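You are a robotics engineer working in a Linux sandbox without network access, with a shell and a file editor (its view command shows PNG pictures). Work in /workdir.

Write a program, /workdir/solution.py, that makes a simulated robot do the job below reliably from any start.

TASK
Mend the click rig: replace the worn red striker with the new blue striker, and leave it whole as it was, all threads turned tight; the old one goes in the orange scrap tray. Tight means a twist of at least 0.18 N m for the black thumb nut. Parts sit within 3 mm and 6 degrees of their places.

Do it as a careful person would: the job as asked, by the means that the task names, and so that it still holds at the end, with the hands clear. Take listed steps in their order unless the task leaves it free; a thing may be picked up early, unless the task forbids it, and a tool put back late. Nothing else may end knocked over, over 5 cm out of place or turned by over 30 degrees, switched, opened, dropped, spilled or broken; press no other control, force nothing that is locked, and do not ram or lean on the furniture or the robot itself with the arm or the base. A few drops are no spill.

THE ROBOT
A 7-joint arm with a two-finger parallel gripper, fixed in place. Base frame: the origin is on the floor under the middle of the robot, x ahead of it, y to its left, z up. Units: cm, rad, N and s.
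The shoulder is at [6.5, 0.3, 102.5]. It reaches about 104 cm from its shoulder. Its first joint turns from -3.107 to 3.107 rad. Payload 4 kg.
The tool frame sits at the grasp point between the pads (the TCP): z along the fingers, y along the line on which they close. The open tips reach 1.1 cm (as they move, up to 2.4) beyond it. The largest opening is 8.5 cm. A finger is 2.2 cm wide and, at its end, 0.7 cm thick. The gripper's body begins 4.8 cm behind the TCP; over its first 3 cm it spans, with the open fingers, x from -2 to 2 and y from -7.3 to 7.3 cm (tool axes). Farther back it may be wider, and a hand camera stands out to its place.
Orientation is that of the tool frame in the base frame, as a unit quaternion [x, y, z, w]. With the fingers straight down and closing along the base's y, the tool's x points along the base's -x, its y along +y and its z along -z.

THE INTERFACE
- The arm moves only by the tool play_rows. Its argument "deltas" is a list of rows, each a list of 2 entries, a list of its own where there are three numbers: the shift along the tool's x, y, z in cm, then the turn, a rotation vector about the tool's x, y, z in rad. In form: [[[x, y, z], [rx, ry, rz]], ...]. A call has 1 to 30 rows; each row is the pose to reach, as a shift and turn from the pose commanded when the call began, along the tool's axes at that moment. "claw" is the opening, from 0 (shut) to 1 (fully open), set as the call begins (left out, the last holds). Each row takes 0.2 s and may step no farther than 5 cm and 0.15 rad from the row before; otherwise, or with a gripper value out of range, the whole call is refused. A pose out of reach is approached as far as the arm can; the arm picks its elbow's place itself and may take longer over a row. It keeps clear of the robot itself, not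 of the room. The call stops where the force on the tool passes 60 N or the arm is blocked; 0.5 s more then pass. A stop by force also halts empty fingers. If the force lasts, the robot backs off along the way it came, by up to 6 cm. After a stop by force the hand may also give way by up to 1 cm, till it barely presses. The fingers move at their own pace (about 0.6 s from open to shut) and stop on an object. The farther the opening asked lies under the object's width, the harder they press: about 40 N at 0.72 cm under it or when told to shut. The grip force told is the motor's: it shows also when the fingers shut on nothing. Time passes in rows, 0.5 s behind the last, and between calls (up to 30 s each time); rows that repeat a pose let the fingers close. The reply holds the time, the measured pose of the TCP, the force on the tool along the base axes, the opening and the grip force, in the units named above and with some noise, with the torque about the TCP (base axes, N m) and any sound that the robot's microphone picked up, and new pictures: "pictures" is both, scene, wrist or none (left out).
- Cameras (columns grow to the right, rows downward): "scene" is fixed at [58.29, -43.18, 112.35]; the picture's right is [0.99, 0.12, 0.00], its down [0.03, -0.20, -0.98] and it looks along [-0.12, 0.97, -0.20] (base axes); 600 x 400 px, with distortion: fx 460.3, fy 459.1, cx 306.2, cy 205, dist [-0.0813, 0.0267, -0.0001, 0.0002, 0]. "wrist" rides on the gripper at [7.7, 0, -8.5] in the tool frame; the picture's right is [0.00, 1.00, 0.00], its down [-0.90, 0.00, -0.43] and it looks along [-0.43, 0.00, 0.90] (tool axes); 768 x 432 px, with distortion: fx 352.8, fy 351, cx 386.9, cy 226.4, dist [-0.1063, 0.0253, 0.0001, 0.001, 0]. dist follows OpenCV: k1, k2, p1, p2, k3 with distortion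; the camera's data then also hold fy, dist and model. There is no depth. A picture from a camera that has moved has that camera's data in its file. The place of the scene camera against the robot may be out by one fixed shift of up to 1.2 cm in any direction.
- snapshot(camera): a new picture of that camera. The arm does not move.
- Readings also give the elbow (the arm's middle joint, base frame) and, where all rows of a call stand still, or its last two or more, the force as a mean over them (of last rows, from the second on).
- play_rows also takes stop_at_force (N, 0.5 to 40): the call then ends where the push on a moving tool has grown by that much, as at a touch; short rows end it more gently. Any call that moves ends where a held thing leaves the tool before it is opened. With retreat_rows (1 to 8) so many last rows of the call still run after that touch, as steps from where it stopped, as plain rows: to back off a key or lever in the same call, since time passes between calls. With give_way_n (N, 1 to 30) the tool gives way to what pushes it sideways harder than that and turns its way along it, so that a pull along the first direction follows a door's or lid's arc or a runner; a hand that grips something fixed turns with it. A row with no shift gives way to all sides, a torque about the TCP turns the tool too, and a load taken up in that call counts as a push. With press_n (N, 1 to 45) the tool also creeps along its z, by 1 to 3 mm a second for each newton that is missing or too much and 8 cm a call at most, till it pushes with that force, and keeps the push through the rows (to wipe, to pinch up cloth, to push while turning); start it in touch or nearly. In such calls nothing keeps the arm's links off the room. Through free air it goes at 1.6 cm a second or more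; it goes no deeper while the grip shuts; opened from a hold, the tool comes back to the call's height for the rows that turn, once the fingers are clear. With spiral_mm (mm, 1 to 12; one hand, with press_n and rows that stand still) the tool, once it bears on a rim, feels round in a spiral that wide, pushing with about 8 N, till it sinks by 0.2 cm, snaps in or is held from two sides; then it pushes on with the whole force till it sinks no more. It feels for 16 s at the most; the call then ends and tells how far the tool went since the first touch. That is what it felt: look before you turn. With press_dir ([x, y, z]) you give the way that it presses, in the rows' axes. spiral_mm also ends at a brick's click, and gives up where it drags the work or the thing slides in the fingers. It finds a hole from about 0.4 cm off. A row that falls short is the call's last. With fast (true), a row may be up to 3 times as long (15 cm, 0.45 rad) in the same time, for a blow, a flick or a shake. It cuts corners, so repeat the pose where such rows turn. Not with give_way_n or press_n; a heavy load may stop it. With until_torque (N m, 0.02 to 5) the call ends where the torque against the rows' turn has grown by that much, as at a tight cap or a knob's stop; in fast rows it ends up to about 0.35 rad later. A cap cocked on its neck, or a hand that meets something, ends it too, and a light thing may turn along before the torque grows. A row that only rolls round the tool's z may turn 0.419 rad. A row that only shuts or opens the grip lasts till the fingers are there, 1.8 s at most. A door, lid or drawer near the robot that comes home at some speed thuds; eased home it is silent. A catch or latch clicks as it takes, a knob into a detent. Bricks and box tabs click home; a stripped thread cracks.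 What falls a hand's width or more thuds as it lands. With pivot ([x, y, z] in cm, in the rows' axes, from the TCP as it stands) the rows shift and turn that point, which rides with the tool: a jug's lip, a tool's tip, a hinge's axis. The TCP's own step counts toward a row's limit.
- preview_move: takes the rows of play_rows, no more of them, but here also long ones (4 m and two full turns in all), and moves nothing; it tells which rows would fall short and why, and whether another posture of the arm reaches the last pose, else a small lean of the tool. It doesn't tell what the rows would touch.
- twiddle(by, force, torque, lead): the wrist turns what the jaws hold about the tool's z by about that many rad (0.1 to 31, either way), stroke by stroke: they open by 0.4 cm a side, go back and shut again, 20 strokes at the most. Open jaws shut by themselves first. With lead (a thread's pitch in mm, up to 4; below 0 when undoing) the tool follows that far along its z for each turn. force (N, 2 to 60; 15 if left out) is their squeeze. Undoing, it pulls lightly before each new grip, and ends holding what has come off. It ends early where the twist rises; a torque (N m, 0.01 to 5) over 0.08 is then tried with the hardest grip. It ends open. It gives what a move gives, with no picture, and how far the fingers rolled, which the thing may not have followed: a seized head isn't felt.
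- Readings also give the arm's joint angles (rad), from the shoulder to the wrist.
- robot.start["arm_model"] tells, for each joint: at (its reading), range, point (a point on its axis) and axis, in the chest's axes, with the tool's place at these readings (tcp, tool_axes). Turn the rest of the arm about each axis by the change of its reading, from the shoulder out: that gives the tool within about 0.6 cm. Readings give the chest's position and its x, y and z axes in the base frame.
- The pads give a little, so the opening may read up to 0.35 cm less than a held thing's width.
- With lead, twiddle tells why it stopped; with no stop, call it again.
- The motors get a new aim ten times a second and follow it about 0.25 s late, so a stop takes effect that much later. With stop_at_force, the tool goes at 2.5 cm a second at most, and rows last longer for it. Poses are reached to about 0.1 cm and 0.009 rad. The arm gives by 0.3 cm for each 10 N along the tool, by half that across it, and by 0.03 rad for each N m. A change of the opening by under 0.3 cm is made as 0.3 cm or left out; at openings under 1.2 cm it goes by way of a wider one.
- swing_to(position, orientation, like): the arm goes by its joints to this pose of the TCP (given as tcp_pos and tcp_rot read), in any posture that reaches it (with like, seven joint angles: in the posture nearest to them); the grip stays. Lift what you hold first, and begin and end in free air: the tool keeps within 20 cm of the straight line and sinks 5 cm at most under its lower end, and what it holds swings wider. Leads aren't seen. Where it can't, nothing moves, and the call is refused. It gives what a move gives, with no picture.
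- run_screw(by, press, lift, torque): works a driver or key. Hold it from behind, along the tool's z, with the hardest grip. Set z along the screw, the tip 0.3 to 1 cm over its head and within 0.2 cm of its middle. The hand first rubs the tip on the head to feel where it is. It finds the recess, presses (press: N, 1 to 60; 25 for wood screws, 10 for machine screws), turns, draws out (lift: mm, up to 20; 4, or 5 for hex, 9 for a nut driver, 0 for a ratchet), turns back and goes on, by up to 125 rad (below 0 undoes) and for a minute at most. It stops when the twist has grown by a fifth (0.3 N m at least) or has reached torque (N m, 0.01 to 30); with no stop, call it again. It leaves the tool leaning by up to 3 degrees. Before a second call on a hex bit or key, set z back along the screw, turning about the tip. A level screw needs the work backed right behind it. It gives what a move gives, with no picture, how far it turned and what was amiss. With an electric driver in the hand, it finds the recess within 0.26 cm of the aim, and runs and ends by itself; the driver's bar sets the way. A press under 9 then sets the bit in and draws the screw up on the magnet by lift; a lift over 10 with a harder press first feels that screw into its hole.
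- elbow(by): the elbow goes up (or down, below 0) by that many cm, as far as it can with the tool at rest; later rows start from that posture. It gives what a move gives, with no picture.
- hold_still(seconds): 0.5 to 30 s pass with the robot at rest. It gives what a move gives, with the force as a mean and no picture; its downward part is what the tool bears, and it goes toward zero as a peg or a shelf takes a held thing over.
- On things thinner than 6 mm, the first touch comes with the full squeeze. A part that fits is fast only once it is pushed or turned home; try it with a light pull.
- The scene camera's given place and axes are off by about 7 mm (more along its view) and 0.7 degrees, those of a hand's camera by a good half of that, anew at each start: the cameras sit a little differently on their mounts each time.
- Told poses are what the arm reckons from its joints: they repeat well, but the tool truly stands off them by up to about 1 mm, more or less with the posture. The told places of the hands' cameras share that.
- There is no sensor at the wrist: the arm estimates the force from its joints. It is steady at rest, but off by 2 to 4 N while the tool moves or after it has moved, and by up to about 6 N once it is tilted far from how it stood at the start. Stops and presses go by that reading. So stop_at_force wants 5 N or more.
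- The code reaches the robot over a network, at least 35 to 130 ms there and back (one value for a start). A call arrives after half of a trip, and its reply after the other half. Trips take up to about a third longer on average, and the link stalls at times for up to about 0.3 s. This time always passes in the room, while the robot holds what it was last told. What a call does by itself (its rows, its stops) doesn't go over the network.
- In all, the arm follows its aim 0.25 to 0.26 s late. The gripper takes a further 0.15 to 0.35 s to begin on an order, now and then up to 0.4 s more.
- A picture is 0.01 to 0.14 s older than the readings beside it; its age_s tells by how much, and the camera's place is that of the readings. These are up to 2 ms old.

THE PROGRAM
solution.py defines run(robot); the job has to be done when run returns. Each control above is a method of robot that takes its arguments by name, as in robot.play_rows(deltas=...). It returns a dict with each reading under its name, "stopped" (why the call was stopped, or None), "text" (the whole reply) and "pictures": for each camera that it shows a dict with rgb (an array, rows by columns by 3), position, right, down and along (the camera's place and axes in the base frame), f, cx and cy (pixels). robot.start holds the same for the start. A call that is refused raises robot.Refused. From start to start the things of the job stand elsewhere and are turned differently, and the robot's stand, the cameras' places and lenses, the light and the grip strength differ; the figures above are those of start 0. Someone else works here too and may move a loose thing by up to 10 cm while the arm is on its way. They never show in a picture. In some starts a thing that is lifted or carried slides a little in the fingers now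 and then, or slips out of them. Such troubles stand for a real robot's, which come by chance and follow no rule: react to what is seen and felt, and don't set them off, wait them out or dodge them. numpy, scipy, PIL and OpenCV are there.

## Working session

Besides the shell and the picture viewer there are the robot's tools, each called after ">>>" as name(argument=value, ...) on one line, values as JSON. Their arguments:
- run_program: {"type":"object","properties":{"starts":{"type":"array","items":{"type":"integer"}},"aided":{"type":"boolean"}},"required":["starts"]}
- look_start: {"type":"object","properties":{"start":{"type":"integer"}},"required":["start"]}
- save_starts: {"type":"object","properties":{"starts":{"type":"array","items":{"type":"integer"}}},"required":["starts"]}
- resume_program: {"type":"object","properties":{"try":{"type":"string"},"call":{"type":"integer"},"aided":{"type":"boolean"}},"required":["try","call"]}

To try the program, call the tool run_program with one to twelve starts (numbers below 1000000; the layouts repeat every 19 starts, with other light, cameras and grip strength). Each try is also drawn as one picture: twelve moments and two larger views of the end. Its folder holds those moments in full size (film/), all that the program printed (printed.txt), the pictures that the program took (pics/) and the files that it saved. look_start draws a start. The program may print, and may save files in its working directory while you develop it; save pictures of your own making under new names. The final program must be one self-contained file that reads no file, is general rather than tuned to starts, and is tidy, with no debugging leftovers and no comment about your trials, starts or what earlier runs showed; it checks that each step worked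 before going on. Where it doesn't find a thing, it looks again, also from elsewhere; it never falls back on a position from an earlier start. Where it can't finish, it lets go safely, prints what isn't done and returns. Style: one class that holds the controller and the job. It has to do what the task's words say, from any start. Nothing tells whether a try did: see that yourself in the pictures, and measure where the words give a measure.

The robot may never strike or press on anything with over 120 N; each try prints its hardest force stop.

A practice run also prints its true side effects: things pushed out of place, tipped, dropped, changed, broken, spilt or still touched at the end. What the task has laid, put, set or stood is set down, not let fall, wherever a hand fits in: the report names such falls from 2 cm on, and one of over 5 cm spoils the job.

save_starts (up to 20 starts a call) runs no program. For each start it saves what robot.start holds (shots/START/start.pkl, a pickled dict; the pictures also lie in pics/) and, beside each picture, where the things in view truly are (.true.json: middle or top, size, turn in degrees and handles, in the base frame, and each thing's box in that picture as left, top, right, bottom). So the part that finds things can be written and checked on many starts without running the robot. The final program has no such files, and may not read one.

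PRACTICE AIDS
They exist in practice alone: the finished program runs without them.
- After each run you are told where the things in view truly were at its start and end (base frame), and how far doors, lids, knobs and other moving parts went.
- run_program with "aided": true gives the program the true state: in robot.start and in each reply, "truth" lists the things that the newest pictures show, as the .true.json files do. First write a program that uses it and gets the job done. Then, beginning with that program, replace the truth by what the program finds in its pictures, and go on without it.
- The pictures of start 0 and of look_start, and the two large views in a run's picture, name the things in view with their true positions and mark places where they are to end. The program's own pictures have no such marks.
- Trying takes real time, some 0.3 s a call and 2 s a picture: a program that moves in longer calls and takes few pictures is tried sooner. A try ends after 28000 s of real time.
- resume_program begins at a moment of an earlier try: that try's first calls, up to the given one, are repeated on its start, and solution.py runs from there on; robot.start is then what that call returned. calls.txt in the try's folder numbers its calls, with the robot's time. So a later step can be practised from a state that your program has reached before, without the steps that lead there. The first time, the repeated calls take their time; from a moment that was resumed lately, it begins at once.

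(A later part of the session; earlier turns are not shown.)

>>> run_program(starts=[190,192,193,194,195,196,197,201,202,206,207,208], aided=true)

```text
start 190: the program ran to its end; ended at 1306 s after 337 calls; force stops 0; side effects: none; picture: runs/013_start190/film.png
truly, at the start (base frame, cm): new blue striker middle [71.8, 17.3, 79.0], turned -45.0 degrees; blue striker middle [54.5, 28.9, 82.4], turned -45.0 degrees; orange buffer middle [52.3, 31.2, 85.5], turned -45.0 degrees; orange buffer middle [54.5, 28.9, 85.5], turned -45.0 degrees; white coil block middle [53.4, 30.1, 87.7], turned -45.0 degrees; yellow clamp bar middle [53.4, 30.1, 89.3], turned -45.0 degrees; black thumb nut middle [47.2, 36.3, 90.4], turned -45.0 degrees; black thumb nut middle [59.6, 23.8, 90.4], turned -45.0 degrees; worn red striker middle [52.3, 31.2, 82.4], turned -45.0 degrees; orange scrap tray top [37.8, 51.3, 75.4], turned -45.0 degrees
truly, at the end (base frame, cm): new blue striker middle [52.3, 31.2, 82.4], turned -45.0 degrees; blue striker middle [54.5, 28.9, 82.4], turned -45.0 degrees; orange buffer middle [52.2, 31.2, 85.5], turned -45.0 degrees; orange buffer middle [54.5, 28.9, 85.5], turned -45.0 degrees; white coil block middle [53.4, 30.1, 87.7], turned -45.0 degrees; yellow clamp bar middle [53.4, 30.1, 89.3], turned -45.0 degrees; black thumb nut middle [47.2, 36.3, 90.4], turned 125.0 degrees; black thumb nut middle [59.6, 23.8, 90.4], turned 115.0 degrees; worn red striker middle [36.8, 52.2, 76.2], turned 88.0 degrees; orange scrap tray top [37.9, 51.3, 75.4], turned -45.0 degrees; right mouse button middle [53.3, 32.5, 78.9], turned to -0.0 degrees (shut 0.0, open 1.0); yellow speed button middle [55.8, 32.4, 79.6],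 slid to -0.0 (shut 0.0, open 0.1); frosted light guide middle [57.2, 33.9, 79.0], turned -45.0 degrees; left mouse button middle [55.9, 30.0, 78.9], turned to -0.0 degrees (shut 0.0, open 1.0); white palm cover middle [59.2, 35.9, 78.6], turned -45.0 degrees; finished mouse middle [56.5, 33.1, 78.1], turned -45.0 degrees
truly, parts that move: left mouse button turns from 0 (shut) to 1 (open) degrees: -0 at the start, -0 to -0 on the way, -0 at the end; right mouse button turns from 0 (shut) to 1 (open) degrees: -0 at the start, -0 to -0 on the way, -0 at the end; yellow speed button slides from 0 (shut) to 1 (open) mm: -0 at the start, -0 to -0 on the way, -0 at the end; yellow thumb button slides from 0 (shut) to 1 (open) mm: -0 at the start, -0 to -0 on the way, -0 at the end; scroll wheel turns from 0 (shut) to 360 (open) degrees: -0 at the start, -0 to -0 on the way, -0 at the end
the rig is mended and the worn striker lies in the tray

start 192: the program ran to its end; ended at 1517 s after 462 calls; force stops 0; side effects: none; picture: runs/013_start192/film.png
truly, at the start (base frame, cm): new blue striker middle [71.8, 17.3, 79.0], turned -45.0 degrees; blue striker middle [54.5, 28.9, 82.4], turned -45.0 degrees; white coil block middle [53.4, 30.1, 87.7], turned -45.0 degrees; yellow clamp bar middle [53.4, 30.1, 89.3], turned -45.0 degrees; black thumb nut middle [47.2, 36.3, 90.4], turned -45.0 degrees; black thumb nut middle [59.6, 23.8, 90.4], turned -45.0 degrees; worn red striker middle [52.3, 31.2, 82.4], turned -45.0 degrees; orange scrap tray top [37.8, 51.3, 75.4], turned -45.0 degrees
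truly, at the end (base frame, cm): new blue striker middle [52.2, 31.2, 82.4], turned -45.0 degrees; blue striker middle [54.5, 28.9, 82.4], turned -45.0 degrees; orange buffer middle [52.3, 31.2, 85.5], turned -35.0 degrees; orange buffer middle [54.5, 28.9, 85.5], turned -45.0 degrees; white coil block middle [53.5, 30.1, 87.7], turned -45.0 degrees; yellow clamp bar middle [53.4, 30.1, 89.3], turned -45.0 degrees; black thumb nut middle [47.2, 36.3, 90.4], turned 116.0 degrees; black thumb nut middle [59.6, 23.8, 90.4], turned 113.0 degrees; worn red striker middle [37.5, 51.4, 76.2], turned 90.0 degrees; orange scrap tray top [37.9, 51.3, 75.4], turned -45.0 degrees; right mouse button middle [53.3, 32.5, 78.9], turned to -0.0 degrees (shut 0.0, open 1.0); yellow speed button middle [55.8, 32.4, 79.6], slid to -0.0 (shut 0.0, open 0.1); frosted light guide middle [57.2, 33.9, 79.0], turned -45.0 degrees; left mouse button middle [55.9, 30.0, 78.9], turned to -0.0 degrees (shut 0.0, open 1.0); white palm cover middle [59.2, 35.9, 78.6], turned -45.0 degrees; finished mouse middle [56.5, 33.1, 78.1], turned -45.0 degrees
truly, parts that move: left mouse button turns from 0 (shut) to 1 (open) degrees: -0 at the start, -0 to -0 on the way, -0 at the end; right mouse button turns from 0 (shut) to 1 (open) degrees: -0 at the start, -0 to -0 on the way, -0 at the end; yellow speed button slides from 0 (shut) to 1 (open) mm: -0 at the start, -0 to -0 on the way, -0 at the end; yellow thumb button slides from 0 (shut) to 1 (open) mm: -0 at the start, -0 to -0 on the way, -0 at the end; scroll wheel turns from 0 (shut) to 360 (open) degrees: -0 at the start, -0 to -0 on the way, -0 at the end
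trying again: the coil block would not go on its seat
trying again: the clamp bar slipped out of the fingers
the rig is mended and the worn striker lies in the tray

start 193: the program ran to its end; ended at 1322 s after 346 calls; force stops 0; side effects: none; picture: runs/013_start193/film.png
truly, at the start (base frame, cm): new blue striker middle [68.0, -43.5, 79.0], turned -90.0 degrees; blue striker middle [64.0, -23.1, 82.4], turned -90.0 degrees; orange buffer middle [64.0, -19.9, 85.5], turned -90.0 degrees; orange buffer middle [64.0, -23.1, 85.5], turned -90.0 degrees; white coil block middle [64.0, -21.5, 87.7], turned -90.0 degrees; yellow clamp bar middle [64.0, -21.5, 89.3], turned -90.0 degrees; black thumb nut middle [64.0, -12.7, 90.4], turned -90.0 degrees; black thumb nut middle [64.0, -30.3, 90.4], turned -90.0 degrees; worn red striker middle [64.0, -19.9, 82.4], turned -90.0 degrees; orange scrap tray top [68.0, 4.5, 75.4], turned -90.0 degrees
truly, at the end (base frame, cm): new blue striker middle [64.0, -19.8, 82.4], turned -75.0 degrees; blue striker middle [64.0, -23.1, 82.4], turned -90.0 degrees; orange buffer middle [64.0, -19.8, 85.5], turned -83.0 degrees; orange buffer middle [64.0, -23.1, 85.5], turned -90.0 degrees; white coil block middle [64.0, -21.5, 87.7], turned -90.0 degrees; yellow clamp bar middle [64.1, -21.5, 89.3], turned -90.0 degrees; black thumb nut middle [64.0, -12.7, 90.4], turned 77.0 degrees; black thumb nut middle [64.0, -30.3, 90.4], turned 77.0 degrees; worn red striker middle [67.3, 5.4, 76.2], turned -135.0 degrees; orange scrap tray top [68.0, 4.5, 75.4], turned -90.0 degrees; right mouse button middle [65.7, -19.7, 78.9], turned to -0.0 degrees (shut 0.0, open 1.0); yellow speed button middle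 [67.4, -21.5, 79.6], slid to -0.0 (shut 0.0, open 0.1); frosted light guide middle [69.4, -21.5, 79.0], turned -90.0 degrees; left mouse button middle [65.7, -23.3, 78.9], turned to -0.0 degrees (shut 0.0, open 1.0); white palm cover middle [72.2, -21.5, 78.6], turned -90.0 degrees; finished mouse middle [68.4, -21.5, 78.1], turned -90.0 degrees
truly, parts that move: left mouse button turns from 0 (shut) to 1 (open) degrees: -0 at the start, -0 to -0 on the way, -0 at the end; right mouse button turns from 0 (shut) to 1 (open) degrees: -0 at the start, -0 to -0 on the way, -0 at the end; yellow speed button slides from 0 (shut) to 1 (open) mm: -0 at the start, -0 to -0 on the way, -0 at the end; yellow thumb button slides from 0 (shut) to 1 (open) mm: -0 at the start, -0 to -0 on the way, -0 at the end; scroll wheel turns from 0 (shut) to 360 (open) degrees: -0 at the start, -0 to -0 on the way, -0 at the end
the rig is mended and the worn striker lies in the tray

start 194: the program ran to its end; ended at 1320 s after 338 calls; force stops 0; side effects: none; picture: runs/013_start194/film.png
truly, at the start (base frame, cm): new blue striker middle [48.5, 63.0, 79.0], turned 0.0 degrees; blue striker middle [28.1, 59.0, 82.4], turned 0.0 degrees; orange buffer middle [24.9, 59.0, 85.5], turned 0.0 degrees; orange buffer middle [28.1, 59.0, 85.5], turned 0.0 degrees; white coil block middle [26.5, 59.0, 87.7], turned 0.0 degrees; yellow clamp bar middle [26.5, 59.0, 89.3], turned 0.0 degrees; black thumb nut middle [17.7, 59.0, 90.4], turned 0.0 degrees; black thumb nut middle [35.3, 59.0, 90.4], turned 0.0 degrees; worn red striker middle [24.9, 59.0, 82.4], turned 0.0 degrees; orange scrap tray top [0.5, 63.0, 75.4], turned 0.0 degrees
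truly, at the end (base frame, cm): new blue striker middle [24.9, 59.0, 82.4], turned -44.0 degrees; blue striker middle [28.1, 59.0, 82.4], turned 0.0 degrees; orange buffer middle [25.0, 59.0, 85.5], turned 0.0 degrees; orange buffer middle [28.1, 59.0, 85.5], turned 0.0 degrees; white coil block middle [26.5, 59.0, 87.7], turned 0.0 degrees; yellow clamp bar middle [26.6, 59.0, 89.3], turned 0.0 degrees; black thumb nut middle [17.7, 59.0, 90.4], turned 173.0 degrees; black thumb nut middle [35.3, 59.0, 90.4], turned 171.0 degrees; worn red striker middle [1.3, 62.3, 76.2], turned 46.0 degrees; orange scrap tray top [0.5, 63.0, 75.4], turned 0.0 degrees; right mouse button middle [24.7, 60.7, 78.9], turned to -0.0 degrees (shut 0.0, open 1.0); yellow speed button middle [26.5, 62.4, 79.6], slid to -0.0 (shut 0.0, open 0.1); frosted light guide middle [26.5, 64.4, 79.0], turned 0.0 degrees; left mouse button middle [28.3, 60.7, 78.9], turned to -0.0 degrees (shut 0.0, open 1.0); white palm cover middle [26.5, 67.2, 78.6], turned 0.0 degrees; finished mouse middle [26.5, 63.3, 78.1], turned 0.0 degrees
truly, parts that move: right mouse button turns from 0 (shut) to 1 (open) degrees: -0 at the start, -0 to -0 on the way, -0 at the end; left mouse button turns from 0 (shut) to 1 (open) degrees: -0 at the start, -0 to -0 on the way, -0 at the end; yellow speed button slides from 0 (shut) to 1 (open) mm: -0 at the start, -0 to -0 on the way, -0 at the end; yellow thumb button slides from 0 (shut) to 1 (open) mm: -0 at the start, -0 to -0 on the way, -0 at the end; scroll wheel turns from 0 (shut) to 360 (open) degrees: -0 at the start, -0 to -0 on the way, -0 at the end
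the rig is mended and the worn striker lies in the tray

start 195: the program ran to its end; ended at 1499 s after 449 calls; force stops 0; side effects: none; picture: runs/013_start195/film.png
truly, at the start (base frame, cm): new blue striker middle [48.5, 63.0, 79.0], turned 0.0 degrees; blue striker middle [28.1, 59.0, 82.4], turned 0.0 degrees; orange buffer middle [24.9, 59.0, 85.5], turned 0.0 degrees; orange buffer middle [28.1, 59.0, 85.5], turned 0.0 degrees; white coil block middle [26.5, 59.0, 87.7], turned 0.0 degrees; yellow clamp bar middle [26.5, 59.0, 89.3], turned 0.0 degrees; black thumb nut middle [17.7, 59.0, 90.4], turned 0.0 degrees; black thumb nut middle [35.3, 59.0, 90.4], turned 0.0 degrees; worn red striker middle [24.9, 59.0, 82.4], turned 0.0 degrees; orange scrap tray top [0.5, 63.0, 75.4], turned 0.0 degrees
truly, at the end (base frame, cm): new blue striker middle [24.9, 59.0, 82.4], turned 15.0 degrees; blue striker middle [28.1, 59.0, 82.4], turned 0.0 degrees; orange buffer middle [25.0, 58.9, 85.5], turned 0.0 degrees; orange buffer middle [28.1, 59.0, 85.5], turned 0.0 degrees; white coil block middle [26.6, 59.0, 87.7], turned 0.0 degrees; yellow clamp bar middle [26.5, 59.0, 89.3], turned 0.0 degrees; black thumb nut middle [17.7, 59.0, 90.4], turned 172.0 degrees; black thumb nut middle [35.3, 59.0, 90.4], turned 161.0 degrees; worn red striker middle [1.8, 63.0, 76.2], turned 47.0 degrees; orange scrap tray top [0.5, 63.1, 75.4], turned 0.0 degrees; right mouse button middle [24.7, 60.7, 78.9], turned to -0.0 degrees (shut 0.0, open 1.0); yellow speed button middle [26.5, 62.4, 79.6], slid to -0.0 (shut 0.0, open 0.1); frosted light guide middle [26.5, 64.4, 79.0], turned 0.0 degrees; left mouse button middle [28.3, 60.7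, 78.9], turned to -0.0 degrees (shut 0.0, open 1.0); white palm cover middle [26.5, 67.2, 78.6], turned 0.0 degrees; finished mouse middle [26.5, 63.3, 78.1], turned 0.0 degrees
truly, parts that move: left mouse button turns from 0 (shut) to 1 (open) degrees: -0 at the start, -0 to -0 on the way, -0 at the end; right mouse button turns from 0 (shut) to 1 (open) degrees: -0 at the start, -0 to -0 on the way, -0 at the end; yellow speed button slides from 0 (shut) to 1 (open) mm: -0 at the start, -0 to -0 on the way, -0 at the end; yellow thumb button slides from 0 (shut) to 1 (open) mm: -0 at the start, -0 to -0 on the way, -0 at the end; scroll wheel turns from 0 (shut) to 360 (open) degrees: -0 at the start, -0 to -0 on the way, -0 at the end
trying again: the coil block would not go on its seat
the rig is mended and the worn striker lies in the tray

start 196: the program ran to its end; ended at 1550 s after 482 calls; force stops 0; side effects: none; picture: runs/013_start196/film.png
truly, at the start (base frame, cm): new blue striker middle [71.8, 17.3, 79.0], turned -45.0 degrees; blue striker middle [54.5, 28.9, 82.4], turned -45.0 degrees; white coil block middle [53.4, 30.1, 87.7], turned -45.0 degrees; yellow clamp bar middle [53.4, 30.1, 89.3], turned -45.0 degrees; black thumb nut middle [47.2, 36.3, 90.4], turned -45.0 degrees; black thumb nut middle [59.6, 23.8, 90.4], turned -45.0 degrees; worn red striker middle [52.3, 31.2, 82.4], turned -45.0 degrees; orange scrap tray top [37.8, 51.3, 75.4], turned -45.0 degrees; right mouse button middle [53.3, 32.5, 78.9], turned to -0.0 degrees (shut 0.0, open 1.0); left mouse button middle [55.9, 30.0, 78.9], turned to -0.0 degrees (shut 0.0, open 1.0); finished mouse middle [56.5, 33.1, 78.1], turned -45.0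 degrees; white palm cover middle [59.2, 35.9, 78.6], turned -45.0 degrees; orange scrap tray middle [37.8, 51.3, 76.2], turned -45.0 degrees
truly, at the end (base frame, cm): new blue striker middle [52.3, 31.2, 82.4], turned -45.0 degrees; blue striker middle [54.5, 28.9, 82.4], turned -45.0 degrees; white coil block middle [53.4, 30.0, 87.7], turned -45.0 degrees; yellow clamp bar middle [53.4, 30.1, 89.3], turned -45.0 degrees; black thumb nut middle [47.2, 36.3, 90.4], turned 124.0 degrees; black thumb nut middle [59.6, 23.8, 90.4], turned 122.0 degrees; worn red striker middle [37.1, 51.5, 76.2], turned 90.0 degrees; orange scrap tray top [37.9, 51.3, 75.4], turned -45.0 degrees; right mouse button middle [53.3, 32.5, 78.9], turned to -0.0 degrees (shut 0.0, open 1.0); yellow speed button middle [55.8, 32.4, 79.6], slid to -0.0 (shut 0.0, open 0.1); frosted light guide middle [57.2, 33.9, 79.0], turned -45.0 degrees; left mouse button middle [55.9, 30.0, 78.9], turned to -0.0 degrees (shut 0.0, open 1.0); white palm cover middle [59.2, 35.9, 78.6], turned -45.0 degrees; finished mouse middle [56.5, 33.1, 78.1], turned -45.0 degrees; yellow thumb button middle [57.8, 30.1, 78.4], slid to -0.0 (shut 0.0, open 0.1); orange scrap tray middle [37.9, 51.3, 76.2], turned -45.0 degrees
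truly, parts that move: right mouse button turns from 0 (shut) to 1 (open) degrees: -0 at the start, -0 to -0 on the way, -0 at the end; left mouse button turns from 0 (shut) to 1 (open) degrees: -0 at the start, -0 to -0 on the way, -0 at the end; yellow speed button slides from 0 (shut) to 1 (open) mm: -0 at the start, -0 to -0 on the way, -0 at the end; yellow thumb button slides from 0 (shut) to 1 (open) mm: -0 at the start, -0 to -0 on the way, -0 at the end; scroll wheel turns from 0 (shut) to 360 (open) degrees: -0 at the start, -0 to -0 on the way, -0 at the end
trying again: the clamp bar slipped out of the fingers
trying again: the coil block would not go on its seat
the rig is mended and the worn striker lies in the tray

start 197: the program ran to its end; ended at 1432 s after 424 calls; force stops 0; side effects: none; picture: runs/013_start197/film.png
truly, at the start (base frame, cm): new blue striker middle [71.8, 17.3, 79.0], turned -45.0 degrees; blue striker middle [54.5, 28.9, 82.4], turned -45.0 degrees; orange buffer middle [52.3, 31.2, 85.5], turned -45.0 degrees; orange buffer middle [54.5, 28.9, 85.5], turned -45.0 degrees; white coil block middle [53.4, 30.1, 87.7], turned -45.0 degrees; yellow clamp bar middle [53.4, 30.1, 89.3], turned -45.0 degrees; black thumb nut middle [47.2, 36.3, 90.4], turned -45.0 degrees; black thumb nut middle [59.6, 23.8, 90.4], turned -45.0 degrees; worn red striker middle [52.3, 31.2, 82.4], turned -45.0 degrees; orange scrap tray top [37.8, 51.3, 75.4], turned -45.0 degrees
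truly, at the end (base frame, cm): new blue striker middle [52.3, 31.2, 82.4], turned -45.0 degrees; blue striker middle [54.5, 28.9, 82.4], turned -45.0 degrees; orange buffer middle [52.3, 31.2, 85.5], turned -67.0 degrees; orange buffer middle [54.5, 28.9, 85.5], turned -45.0 degrees; white coil block middle [53.4, 30.1, 87.7], turned -45.0 degrees; yellow clamp bar middle [53.4, 30.1, 89.3], turned -45.0 degrees; black thumb nut middle [47.2, 36.3, 90.4], turned 124.0 degrees; black thumb nut middle [59.6, 23.8, 90.4], turned 125.0 degrees; worn red striker middle [36.9, 51.3, 76.2], turned -89.0 degrees; orange scrap tray top [37.8, 51.3, 75.4], turned -45.0 degrees; right mouse button middle [53.3, 32.5, 78.9], turned to -0.0 degrees (shut 0.0, open 1.0); yellow speed button middle [55.8, 32.4, 79.6], slid to -0.0 (shut 0.0, open 0.1); frosted light guide middle [57.2, 33.9, 79.0], turned -45.0 degrees; scroll wheel middle [54.0, 30.7, 78.6], turned to -0.0 degrees (shut 0.0, open 360.0); left mouse button middle [55.9, 30.0, 78.9], turned to -0.0 degrees (shut 0.0, open 1.0); white palm cover middle [59.2, 35.9, 78.6], turned -45.0 degrees
truly, parts that move: scroll wheel turns from 0 (shut) to 360 (open) degrees: -0 at the start, -0 to -0 on the way, -0 at the end; left mouse button turns from 0 (shut) to 1 (open) degrees: -0 at the start, -0 to -0 on the way, -0 at the end; right mouse button turns from 0 (shut) to 1 (open) degrees: -0 at the start, -0 to -0 on the way, -0 at the end; yellow speed button slides from 0 (shut) to 1 (open) mm: -0 at the start, -0 to -0 on the way, -0 at the end; yellow thumb button slides from 0 (shut) to 1 (open) mm: -0 at the start, -0 to -0 on the way, -0 at the end
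trying again: the clamp bar slipped out of the fingers
trying again: the coil block slipped out of the fingers
trying again: the clamp bar does not sit right
the rig is mended and the worn striker lies in the tray

start 201: the program ran to its end; ended at 653 s after 180 calls; force stops 0; side effects: rig coils is still touched; picture: runs/013_start201/film.png
truly, at the start (base frame, cm): new blue striker middle [71.8, 17.3, 79.0], turned -45.0 degrees; blue striker middle [54.5, 28.9, 82.4], turned -45.0 degrees; white coil block middle [53.4, 30.1, 87.7], turned -45.0 degrees; yellow clamp bar middle [53.4, 30.1, 89.3], turned -45.0 degrees; black thumb nut middle [47.2, 36.3, 90.4], turned -45.0 degrees; black thumb nut middle [59.6, 23.8, 90.4], turned -45.0 degrees; worn red striker middle [52.3, 31.2, 82.4], turned -45.0 degrees; orange scrap tray top [37.8, 51.3, 75.4], turned -45.0 degrees
truly, at the end (base frame, cm): new blue striker middle [71.8, 17.3, 79.0], turned -45.0 degrees; blue striker middle [54.5, 28.9, 82.4], turned -45.0 degrees; orange buffer middle [52.3, 31.2, 85.5], turned -45.0 degrees; orange buffer middle [54.5, 28.9, 85.5], turned -45.0 degrees; white coil block middle [33.3, 43.9, 96.0], turned -45.0 degrees; yellow clamp bar middle [40.4, 17.0, 75.3], turned -45.0 degrees; black thumb nut middle [58.0, 9.2, 75.8], turned 133.0 degrees; black thumb nut middle [55.2, 2.2, 75.8], turned 134.0 degrees; worn red striker middle [52.3, 31.2, 82.4], turned -45.0 degrees; orange scrap tray top [37.8, 51.3, 75.4], turned -45.0 degrees; orange scrap tray middle [37.8, 51.3, 76.2], turned -45.0 degrees; right mouse button middle [53.3, 32.5, 78.9], turned to -0.0 degrees (shut 0.0, open 1.0); left mouse button middle [55.9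, 30.0, 78.9], turned to -0.0 degrees (shut 0.0, open 1.0); finished mouse middle [56.5, 33.1, 78.1], turned -45.0 degrees; white palm cover middle [59.2, 35.9, 78.6], turned -45.0 degrees; leaflet middle [68.3, 54.8, 88.3], turned -51.0 degrees
truly, parts that move: yellow speed button slides from 0 (shut) to 1 (open) mm: -0 at the start, -0 to -0 on the way, -0 at the end; left mouse button turns from 0 (shut) to 1 (open) degrees: -0 at the start, -0 to -0 on the way, -0 at the end; right mouse button turns from 0 (shut) to 1 (open) degrees: -0 at the start, -0 to -0 on the way, -0 at the end; yellow thumb button slides from 0 (shut) to 1 (open) mm: -0 at the start, -0 to -0 on the way, -0 at the end; scroll wheel turns from 0 (shut) to 360 (open) degrees: -0 at the start, -0 to -0 on the way, -0 at the end
stopped: there is no free place for the coil block. Not done: take off the coil block; tell the worn striker from the good one; take off the buffer; lay the worn striker in the tray; put on the new striker; put on the buffer; put on the coil block; put on the clamp bar; tighten the left thumb nut; tighten the right thumb nut
could not withdraw: there is no free place for the coil block

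start 202: the program ran to its end; ended at 1300 s after 338 calls; force stops 0; side effects: none; picture: runs/013_start202/film.png
truly, at the start (base frame, cm): new blue striker middle [68.2, 20.9, 79.0], turned -45.0 degrees; blue striker middle [51.0, 32.5, 82.4], turned -45.0 degrees; white coil block middle [49.9, 33.6, 87.7], turned -45.0 degrees; yellow clamp bar middle [49.9, 33.6, 89.3], turned -45.0 degrees; black thumb nut middle [43.6, 39.8, 90.4], turned -45.0 degrees; black thumb nut middle [56.1, 27.4, 90.4], turned -45.0 degrees; worn red striker middle [48.7, 34.7, 82.4], turned -45.0 degrees; orange scrap tray top [34.3, 54.8, 75.4], turned -45.0 degrees; left mouse button middle [52.3, 33.5, 78.9], turned to -0.0 degrees (shut 0.0, open 1.0); right mouse button middle [49.8, 36.1, 78.9], turned to -0.0 degrees (shut 0.0, open 1.0); finished mouse middle [52.9, 36.7, 78.1], turned -45.0 degrees; white palm cover middle [55.7, 39.4, 78.6], turned -45.0 degrees
truly, at the end (base frame, cm): new blue striker middle [48.8, 34.7, 82.4], turned -45.0 degrees; blue striker middle [51.0, 32.5, 82.4], turned -45.0 degrees; orange buffer middle [48.7, 34.7, 85.5], turned -25.0 degrees; white coil block middle [49.9, 33.6, 87.7], turned -45.0 degrees; yellow clamp bar middle [49.9, 33.6, 89.3], turned -45.0 degrees; black thumb nut middle [43.6, 39.8, 90.4], turned 118.0 degrees; black thumb nut middle [56.1, 27.4, 90.4], turned 128.0 degrees; worn red striker middle [33.1, 55.3, 76.2], turned 89.0 degrees; orange scrap tray top [34.3, 54.8, 75.4], turned -45.0 degrees; right mouse button middle [49.8, 36.1, 78.9], turned to -0.0 degrees (shut 0.0, open 1.0); yellow speed button middle [52.2, 36.0, 79.6], slid to -0.0 (shut 0.0, open 0.1);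 frosted light guide middle [53.7, 37.4, 79.0], turned -45.0 degrees; left mouse button middle [52.3, 33.5, 78.9], turned to -0.0 degrees (shut 0.0, open 1.0); white palm cover middle [55.7, 39.4, 78.6], turned -45.0 degrees; finished mouse middle [52.9, 36.7, 78.1], turned -45.0 degrees; yellow thumb button middle [54.2, 33.6, 78.4], slid to -0.0 (shut 0.0, open 0.1)
truly, parts that move: left mouse button turns from 0 (shut) to 1 (open) degrees: -0 at the start, -0 to -0 on the way, -0 at the end; right mouse button turns from 0 (shut) to 1 (open) degrees: -0 at the start, -0 to -0 on the way, -0 at the end; yellow speed button slides from 0 (shut) to 1 (open) mm: -0 at the start, -0 to -0 on the way, -0 at the end; yellow thumb button slides from 0 (shut) to 1 (open) mm: -0 at the start, -0 to -0 on the way, -0 at the end; scroll wheel turns from 0 (shut) to 360 (open) degrees: -0 at the start, -0 to -0 on the way, -0 at the end
the rig is mended and the worn striker lies in the tray

start 206: the program ran to its end; ended at 637 s after 184 calls; force stops 0; side effects: rig coils is still touched; picture: runs/013_start206/film.png
truly, at the start (base frame, cm): new blue striker middle [20.8, -75.3, 79.0], turned -135.0 degrees; blue striker middle [32.4, -58.1, 82.4], turned -135.0 degrees; orange buffer middle [34.7, -55.8, 85.5], turned -135.0 degrees; orange buffer middle [32.4, -58.1, 85.5], turned -135.0 degrees; white coil block middle [33.6, -56.9, 87.7], turned -135.0 degrees; yellow clamp bar middle [33.6, -56.9, 89.3], turned -135.0 degrees; black thumb nut middle [39.8, -50.7, 90.4], turned -135.0 degrees; black thumb nut middle [27.4, -63.2, 90.4], turned -135.0 degrees; worn red striker middle [34.7, -55.8, 82.4], turned -135.0 degrees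; orange scrap tray top [54.8, -41.4, 75.4], turned -135.0 degrees; orange scrap tray middle [54.8, -41.4, 76.2], turned -135.0 degrees
truly, at the end (base frame, cm): new blue striker middle [20.8, -75.3, 79.0], turned -135.0 degrees; blue striker middle [32.4, -58.1, 82.4], turned -135.0 degrees; orange buffer middle [34.7, -55.8, 85.5], turned -135.0 degrees; orange buffer middle [32.4, -58.1, 85.5], turned -135.0 degrees; white coil block middle [47.3, -36.8, 96.1], turned -135.0 degrees; yellow clamp bar middle [20.5, -43.8, 75.3], turned -135.0 degrees; black thumb nut middle [12.7, -61.5, 75.8], turned 43.0 degrees; black thumb nut middle [5.7, -58.6, 75.8], turned 43.0 degrees; worn red striker middle [34.7, -55.8, 82.4], turned -135.0 degrees; orange scrap tray top [54.8, -41.4, 75.4], turned -135.0 degrees; orange scrap tray middle [54.8, -41.4, 76.2], turned -135.0 degrees; right mouse button middle [36.1, -56.8, 78.9], turned to -0.0 degrees (shut 0.0, open 1.0); left mouse button middle [33.5, -59.4, 78.9], turned to -0.0 degrees (shut 0.0, open 1.0); finished mouse middle [36.7, -60.0, 78.1], turned -135.0 degrees; white palm cover middle [39.4, -62.7, 78.6], turned -135.0 degrees; leaflet middle [64.8, -71.5, 88.3], turned -136.0 degrees
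truly, parts that move: yellow speed button slides from 0 (shut) to 1 (open) mm: -0 at the start, -0 to -0 on the way, -0 at the end; left mouse button turns from 0 (shut) to 1 (open) degrees: -0 at the start, -0 to -0 on the way, -0 at the end; right mouse button turns from 0 (shut) to 1 (open) degrees: -0 at the start, -0 to -0 on the way, -0 at the end; yellow thumb button slides from 0 (shut) to 1 (open) mm: -0 at the start, -0 to -0 on the way, -0 at the end; scroll wheel turns from 0 (shut) to 360 (open) degrees: -0 at the start, -0 to -0 on the way, -0 at the end
stopped: there is no free place for the coil block. Not done: take off the coil block; tell the worn striker from the good one; take off the buffer; lay the worn striker in the tray; put on the new striker; put on the buffer; put on the coil block; put on the clamp bar; tighten the left thumb nut; tighten the right thumb nut
could not withdraw: there is no free place for the coil block

start 207: the program ran to its end; ended at 833 s after 174 calls; force stops 0; side effects: none; picture: runs/013_start207/film.png
truly, at the start (base frame, cm): new blue striker middle [82.4, 13.8, 79.0], turned -45.0 degrees; blue striker middle [65.1, 25.4, 82.4], turned -45.0 degrees; orange buffer middle [62.9, 27.6, 85.5], turned -45.0 degrees; orange buffer middle [65.1, 25.4, 85.5], turned -45.0 degrees; white coil block middle [64.0, 26.5, 87.7], turned -45.0 degrees; yellow clamp bar middle [64.0, 26.5, 89.3], turned -45.0 degrees; black thumb nut middle [57.8, 32.7, 90.4], turned -45.0 degrees; black thumb nut middle [70.2, 20.3, 90.4], turned -45.0 degrees; worn red striker middle [62.9, 27.6, 82.4], turned -45.0 degrees; orange scrap tray top [48.4, 47.7, 75.4], turned -45.0 degrees
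truly, at the end (base frame, cm): new blue striker middle [82.4, 13.8, 79.0], turned -45.0 degrees; blue striker middle [65.1, 25.4, 82.4], turned -45.0 degrees; orange buffer middle [62.9, 27.6, 85.5], turned -45.0 degrees; orange buffer middle [65.1, 25.4, 85.5], turned -45.0 degrees; white coil block middle [64.0, 26.5, 87.7], turned -45.0 degrees; yellow clamp bar middle [64.0, 26.5, 89.3], turned -45.0 degrees; black thumb nut middle [68.5, 5.7, 75.8], turned 136.0 degrees; black thumb nut middle [70.2, 20.3, 91.1], turned 7.0 degrees; worn red striker middle [62.9, 27.6, 82.4], turned -45.0 degrees; orange scrap tray top [48.4, 47.7, 75.4], turned -45.0 degrees; left mouse button middle [66.5, 26.4, 78.9], turned to -0.0 degrees (shut 0.0, open 1.0); right mouse button middle [63.9, 29.0, 78.9], turned to -0.0 degrees (shut 0.0, open 1.0); finished mouse middle [67.1, 29.6, 78.1], turned -45.0 degrees; white palm cover middle [69.8, 32.3, 78.6], turned -45.0 degrees; orange scrap tray middle [48.4, 47.7, 76.2], turned -45.0 degrees
truly, parts that move: left mouse button turns from 0 (shut) to 1 (open) degrees: -0 at the start, -0 to -0 on the way, -0 at the end; right mouse button turns from 0 (shut) to 1 (open) degrees: -0 at the start, -0 to -0 on the way, -0 at the end; yellow speed button slides from 0 (shut) to 1 (open) mm: -0 at the start, -0 to -0 on the way, -0 at the end; yellow thumb button slides from 0 (shut) to 1 (open) mm: -0 at the start, -0 to -0 on the way, -0 at the end; scroll wheel turns from 0 (shut) to 360 (open) degrees: -0 at the start, -0 to -0 on the way, -0 at the end
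trying again: the fingers missed the right thumb nut
trying again: the fingers missed the right thumb nut
trying again: the fingers missed the right thumb nut
trying again: the fingers missed the right thumb nut
trying again: the fingers missed the right thumb nut
trying again: the fingers missed the right thumb nut
stopped: the same step went wrong again and again. Not done: take off the right thumb nut; take off the clamp bar; take off the coil block; tell the worn striker from the good one; take off the buffer; lay the worn striker in the tray; put on the new striker; put on the buffer; put on the coil block; put on the clamp bar; tighten the left thumb nut; tighten the right thumb nut

start 208: the program ran to its end; ended at 1338 s after 338 calls; force stops 0; side effects: none; picture: runs/013_start208/film.png
truly, at the start (base frame, cm): new blue striker middle [48.5, 63.0, 79.0], turned 0.0 degrees; blue striker middle [28.1, 59.0, 82.4], turned 0.0 degrees; orange buffer middle [24.9, 59.0, 85.5], turned 0.0 degrees; orange buffer middle [28.1, 59.0, 85.5], turned 0.0 degrees; white coil block middle [26.5, 59.0, 87.7], turned 0.0 degrees; yellow clamp bar middle [26.5, 59.0, 89.3], turned 0.0 degrees; black thumb nut middle [17.7, 59.0, 90.4], turned 0.0 degrees; black thumb nut middle [35.3, 59.0, 90.4], turned 0.0 degrees; worn red striker middle [24.9, 59.0, 82.4], turned 0.0 degrees; orange scrap tray top [0.5, 63.0, 75.4], turned 0.0 degrees; orange scrap tray middle [0.5, 63.0, 76.2], turned 0.0 degrees; right mouse button middle [24.7, 60.7, 78.9], turned to -0.0 degrees (shut 0.0, open 1.0)
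truly, at the end (base frame, cm): new blue striker middle [24.9, 59.0, 82.4], turned 18.0 degrees; blue striker middle [28.1, 59.0, 82.4], turned 0.0 degrees; orange buffer middle [24.8, 59.0, 85.5], turned 0.0 degrees; orange buffer middle [28.1, 59.0, 85.5], turned 0.0 degrees; white coil block middle [26.5, 59.0, 87.7], turned 0.0 degrees; yellow clamp bar middle [26.5, 58.9, 89.3], turned 0.0 degrees; black thumb nut middle [17.7, 59.0, 90.4], turned 153.0 degrees; black thumb nut middle [35.3, 59.0, 90.4], turned 171.0 degrees; worn red striker middle [1.0, 62.4, 76.2], turned -135.0 degrees; orange scrap tray top [0.5, 63.0, 75.4], turned 0.0 degrees; right mouse button middle [24.7, 60.7, 78.9], turned to -0.0 degrees (shut 0.0, open 1.0); yellow speed button middle [26.5, 62.4, 79.6], slid to -0.0 (shut 0.0, open 0.1); frosted light guide middle [26.5, 64.4, 79.0], turned 0.0 degrees; left mouse button middle [28.3, 60.7, 78.9], turned to -0.0 degrees (shut 0.0, open 1.0); white palm cover middle [26.5, 67.2, 78.6], turned 0.0 degrees; finished mouse middle [26.5, 63.3, 78.1], turned 0.0 degrees
truly, parts that move: right mouse button turns from 0 (shut) to 1 (open) degrees: -0 at the start, -0 to -0 on the way, -0 at the end; left mouse button turns from 0 (shut) to 1 (open) degrees: -0 at the start, -0 to -0 on the way, -0 at the end; yellow speed button slides from 0 (shut) to 1 (open) mm: -0 at the start, -0 to -0 on the way, -0 at the end; yellow thumb button slides from 0 (shut) to 1 (open) mm: -0 at the start, -0 to -0 on the way, -0 at the end; scroll wheel turns from 0 (shut) to 360 (open) degrees: -0 at the start, -0 to -0 on the way, -0 at the end
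the rig is mended and the worn striker lies in the tray
```

```bash
cd /workdir; f(){ grep -v '^      fit' runs/013_start$1/trace.txt | cut -c1-${4:-170} | sed -n "/$2/,\$p" | head -$3; }; echo "#### 207"; f 207 '=== step 2' 32 230; echo "#### 201"; f 201 '--- park coil' 14; grep -h "recheck" -A12 runs/013_*/trace.txt | grep twidd | cut -c60-200
```

```text
#### 207
=== step 2 take_off right thumb nut call 58
--- find right thumb nut
[59] play_ t=307.8 [ 17.91 -11.5   22.63] y0.1 w=4.36 Fz=0.1  
[60] swing t=309.4 [ 9.69 -1.91 23.95] y0.2 w=4.36 Fz=1.3  
[61] hold_ t=310.4 [ 9.73 -1.94 23.98] y0.3 w=4.36 Fz=1.5 seconds=0.50 
[62] snap wrist
    match right thumb nut [ 8.8   0.   14.57] y0.0 err [ 0.08  0.01 -0.05] tilt 0
--- pick right thumb nut
[63] play_ t=311.3 [ 9.74 -1.93 23.97] y0.3 w=4.36 Fz=1.5 claw=0.52 
[64] swing t=313.1 [ 8.38 -0.06 22.71] y0.0 w=4.36 Fz=3.2  
[65] play_ t=314.0 [ 8.36 -0.03 21.  ] y0.0 w=4.36 Fz=2.4  
[66] snap wrist
    match right thumb nut [ 8.78  0.01 14.5 ] y0.0 err [ 0.06  0.02 -0.12] tilt 0
[67] play_ t=315.3 [ 8.35  0.02 20.17] y0.0 w=4.36 Fz=1.9  
[68] play_ t=317.6 [ 8.39  0.01 17.5 ] y0.0 w=4.36 Fz=3.1 stop_at_force=10.00 
[69] twidd t=352.1 [ 7.91 -0.   18.7 ] y81.1 w=0.0 Fz=1.6 by=-31.00 lead=-1.25 force=30.00 fingers rolled: -4.416 | stopped: the grip shut on nothing
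[70] twidd t=354.1 [ 7.93 -0.01 18.7 ] y81.1 w=0.0 Fz=0.9 by=-31.00 lead=-1.25 force=30.00 torque=1.00 fingers rolled: 0.0 | stopped: the jaws are shut, and hold nothing
[71] twidd t=356.1 [ 7.92 -0.   18.7 ] y81.2 w=0.0 Fz=0.9 by=-31.00 lead=-1.25 force=30.00 torque=1.00 fingers rolled: 0.0 | stopped: the jaws are shut, and hold nothing
[72] twidd t=358.2 [ 7.92 -0.   18.7 ] y81.2 w=0.0 Fz=0.9 by=-31.00 lead=-1.25 force=30.00 torque=1.00 fingers rolled: 0.0 | stopped: the jaws are shut, and hold nothing
[73] twidd t=360.2 [ 7.92 -0.   18.7 ] y81.2 w=0.0 Fz=0.7 by=-31.00 lead=-1.25 force=30.00 torque=1.00 fingers rolled: 0.0 | stopped: the jaws are shut, and hold nothing
[74] twidd t=362.3 [ 7.92 -0.   18.7 ] y81.2 w=0.0 Fz=0.8 by=-31.00 lead=-1.25 force=30.00 torque=1.00 fingers rolled: 0.0 | stopped: the jaws are shut, and hold nothing
[75] twidd t=364.3 [ 7.92 -0.   18.7 ] y81.2 w=0.0 Fz=0.8 by=-31.00 lead=-1.25 force=30.00 torque=1.00 fingers rolled: 0.0 | stopped: the jaws are shut, and hold nothing
!!! pick: the fingers missed the right thumb nut
--- regroup 
[76] play_ t=365.4 [ 7.92 -0.01 18.69] y81.2 w=3.41 Fz=2.2 claw=0.40 
[77] play_ t=367.0 [ 7.88 -0.03 20.8 ] y81.1 w=3.41 Fz=0.2 stop_at_force=20.00 
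--- find right thumb nut
[78] play_ t=367.7 [ 7.89 -0.05 22.71] y81.2 w=3.41 Fz=1.2  
[79] swing t=371.9 [ 9.74 -1.92 24.03] y0.0 w=3.41 Fz=2.7  
[80] hold_ t=372.9 [ 9.75 -1.91 24.01] y0.0 w=3.41 Fz=2.8 seconds=0.50 
[81] snap wrist
    match right thumb nut [ 8.8   0.01 14.67] y0.0 err [ 0.08  0.02 -0.05] tilt 0
#### 201
--- park coil block
[119] play_ t=603.8 [ 2.   -0.03 22.72] y0.1 w=3.2 Fz=-5.4  
[120] swing t=605.1 [ 2.   -4.53 22.91] y0.1 w=3.2 Fz=-5.2  
[121] hold_ t=606.2 [ 1.98 -4.51 22.84] y0.1 w=3.2 Fz=-5.5 seconds=0.50 
[122] snap wrist
[123] swing t=607.3 [-1.04 -4.49 22.82] y0.1 w=3.2 Fz=-4.4  
[124] hold_ t=608.4 [-1.04 -4.5  22.81] y0.1 w=3.2 Fz=-4.1 seconds=0.50 
[125] snap wrist
[126] swing t=609.7 [ 5.03 -4.5  22.83] y0.1 w=3.2 Fz=-5.3  
[127] hold_ t=610.8 [ 4.98 -4.5  22.86] y0.1 w=3.2 Fz=-5.4 seconds=0.50 
[128] snap wrist
[129] swing t=612.2 [-4.1  -4.49 22.82] y0.1 w=3.2 Fz=-4.3  
[130] hold_ t=613.3 [-4.04 -4.48 22.79] y0.1 w=3.2 Fz=-4.6 seconds=0.50 
[131] snap wrist
 by=3.00 lead=1.25 force=30.00 torque=0.25 fingers rolled: 0.0 | stopped: the twist at the wrist rose to the torque asked for
 by=3.00 lead=1.25 force=30.00 torque=0.25 fingers rolled: 0.0 | stopped: the twist at the wrist rose to the torque asked for
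3 by=3.00 lead=1.25 force=30.00 torque=0.25 fingers rolled: 0.0 | stopped: the twist at the wrist rose to the torque asked for
 by=3.00 lead=1.25 force=30.00 torque=0.25 fingers rolled: 0.0 | stopped: the twist at the wrist rose to the torque asked for
.1 by=3.00 lead=1.25 force=30.00 torque=0.25 fingers rolled: 0.0 | stopped: the twist at the wrist rose to the torque asked for
2 by=3.00 lead=1.25 force=30.00 torque=0.25 fingers rolled: 0.0 | stopped: the twist at the wrist rose to the torque asked for
8 by=3.00 lead=1.25 force=30.00 torque=0.25 fingers rolled: 0.017 | stopped: the twist at the wrist rose to the torque asked for
 by=3.00 lead=1.25 force=30.00 torque=0.25 fingers rolled: 0.0 | stopped: the twist at the wrist rose to the torque asked for
 by=3.00 lead=1.25 force=30.00 torque=0.25 fingers rolled: 0.017 | stopped: the twist at the wrist rose to the torque asked for
```

```bash
cd /workdir; f(){ grep -v '^      fit' runs/013_start$1/trace.txt | grep -v snap | cut -c1-${4:-150} | sed -n "/$2/,\$p" | head -$3; }; for s in 192 195 196; do echo "#### $s"; grep RIG runs/013_start$s/trace.txt; f $s '--- seat coil' 14; done
```

```text
#### 192
RIG [53.439, 30.026, 75.005] -44.978 mount [ 0.03  0.05 -0.02] [-2.02 -2.79  0.35]
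--- seat coil block
[241] play_ t=790.9 [  1.97 -11.42  22.98] y0.1 w=3.2 Fz=-2.0  
[242] swing t=792.8 [ 2.08 -0.   22.87] y0.1 w=3.2 Fz=-1.1  
[243] play_ t=793.9 [ 2.03 -0.   21.81] y0.1 w=3.2 Fz=-0.8  
    grip True [-2.    0.    3.09] p-0.1 err [0.05 0.04 0.02] tilt 0
[245] play_ t=796.1 [ 2.06  0.05 19.89] y0.1 w=3.2 Fz=0.4 stop_at_force=10.00 
[246] play_ t=799.6 [ 2.03  0.06 17.67] y-0.1 w=3.2 Fz=0.2 stop_at_force=6.00 stopped in row 15 TOUCH
[247] play_ t=801.9 [ 1.91  0.05 17.24] y0.1 w=3.2 Fz=1.0 stop_at_force=12.00 stopped in row 8 TOUCH
[248] play_ t=804.5 [ 2.05  0.02 20.54] y0.1 w=3.2 Fz=-2.1  
    grip True [-1.89  0.    3.19] p3.7 err [ 0.16 -0.01  0.06] tilt 4
[250] play_ t=806.2 [ 2.11 -0.   19.79] y0.1 w=3.2 Fz=-0.9 stop_at_force=10.00 
[251] play_ t=809.6 [ 2.11  0.05 17.65] y0.1 w=3.2 Fz=-0.3 stop_at_force=6.00 stopped in row 14 TOUCH
[252] play_ t=811.8 [ 2.06  0.09 17.2 ] y-0.1 w=3.2 Fz=0.3 stop_at_force=12.00 stopped in row 7 TOUCH
[253] play_ t=814.4 [ 2.08  0.06 20.44] y-0.1 w=3.2 Fz=-3.3  
#### 195
RIG [26.525, 58.904, 75.0] 0.001 mount [ 0.2  -0.07 -0.45] [  2.63  -4.62 -11.14]
--- seat coil block
[243] play_ t=791.7 [  1.96 -11.53  22.93] y-0.1 w=3.19 Fz=-3.2  
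[244] swing t=793.9 [ 2.05  0.05 22.83] y-0.0 w=3.19 Fz=-2.5  
[245] play_ t=794.8 [ 2.07  0.02 21.75] y-0.0 w=3.19 Fz=-3.5  
    grip True [-2.05  0.    3.03] p-0.2 err [-0.06 -0.08  0.02] tilt 0
[247] play_ t=796.9 [ 2.07 -0.02 19.83] y-0.0 w=3.19 Fz=-2.3 stop_at_force=10.00 
[248] play_ t=800.4 [ 2.11  0.03 17.66] y-0.1 w=3.19 Fz=-2.2 stop_at_force=6.00 stopped in row 15 TOUCH
[249] play_ t=802.1 [ 2.07 -0.02 17.64] y-0.0 w=3.19 Fz=-3.1 stop_at_force=12.00 stopped in row 6 TOUCH
[250] play_ t=804.4 [ 2.07 -0.   20.44] y-0.1 w=3.19 Fz=-4.1  
    grip True [-2.06  0.    3.03] p-0.2 err [-0.05  0.    0.  ] tilt 0
[252] play_ t=805.9 [ 2.08  0.05 19.82] y-0.1 w=3.19 Fz=-2.5 stop_at_force=10.00 
[253] play_ t=809.3 [ 2.09 -0.02 17.67] y-0.1 w=3.19 Fz=0.0 stop_at_force=6.00 stopped in row 14 TOUCH
[254] play_ t=811.0 [ 2.09 -0.02 17.67] y-0.1 w=3.19 Fz=-0.9 stop_at_force=12.00 stopped in row 6 TOUCH
[255] play_ t=813.2 [ 2.06 -0.   20.42] y-0.1 w=3.19 Fz=-2.0  
#### 196
RIG [53.454, 30.044, 74.995] -45.016 mount [-0.25  0.3  -0.  ] [-4.85 -3.78  3.12]
--- seat coil block
[259] play_ t=801.3 [  2.07 -11.44  22.88] y0.1 w=3.21 Fz=-1.8  
[260] swing t=803.2 [ 1.97  0.02 22.77] y0.1 w=3.21 Fz=-2.3  
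[261] play_ t=804.2 [ 1.94  0.02 21.73] y0.1 w=3.21 Fz=-2.5  
    grip True [-1.94  0.    3.07] p0.0 err [ 0.08  0.01 -0.04] tilt 0
[263] play_ t=806.4 [ 1.97  0.02 19.86] y0.1 w=3.21 Fz=-2.1 stop_at_force=10.00 
[264] play_ t=809.9 [ 1.94  0.06 17.65] y0.1 w=3.21 Fz=-0.8 stop_at_force=6.00 stopped in row 15 TOUCH
[265] play_ t=811.5 [ 1.94  0.03 17.59] y0.1 w=3.21 Fz=-1.6 stop_at_force=12.00 stopped in row 5 TOUCH
[266] play_ t=813.9 [ 1.94  0.03 20.51] y0.1 w=3.21 Fz=-2.9  
    grip True [-1.98  0.    3.07] p0.0 err [0.04 0.03 0.04] tilt 0
[268] play_ t=815.6 [ 2.03 -0.04 19.91] y0.1 w=3.21 Fz=-2.3 stop_at_force=10.00 
[269] play_ t=819.1 [ 2.01  0.02 17.54] y0.1 w=3.21 Fz=-2.0 stop_at_force=6.00 stopped in row 15 TOUCH
[270] play_ t=823.5 [ 2.02  0.01 14.47] y0.1 w=3.21 Fz=7.3 stop_at_force=12.00 
[271] play_ t=827.3 [ 2.    0.03 19.75] y0.1 w=3.21 Fz=-2.7  
```

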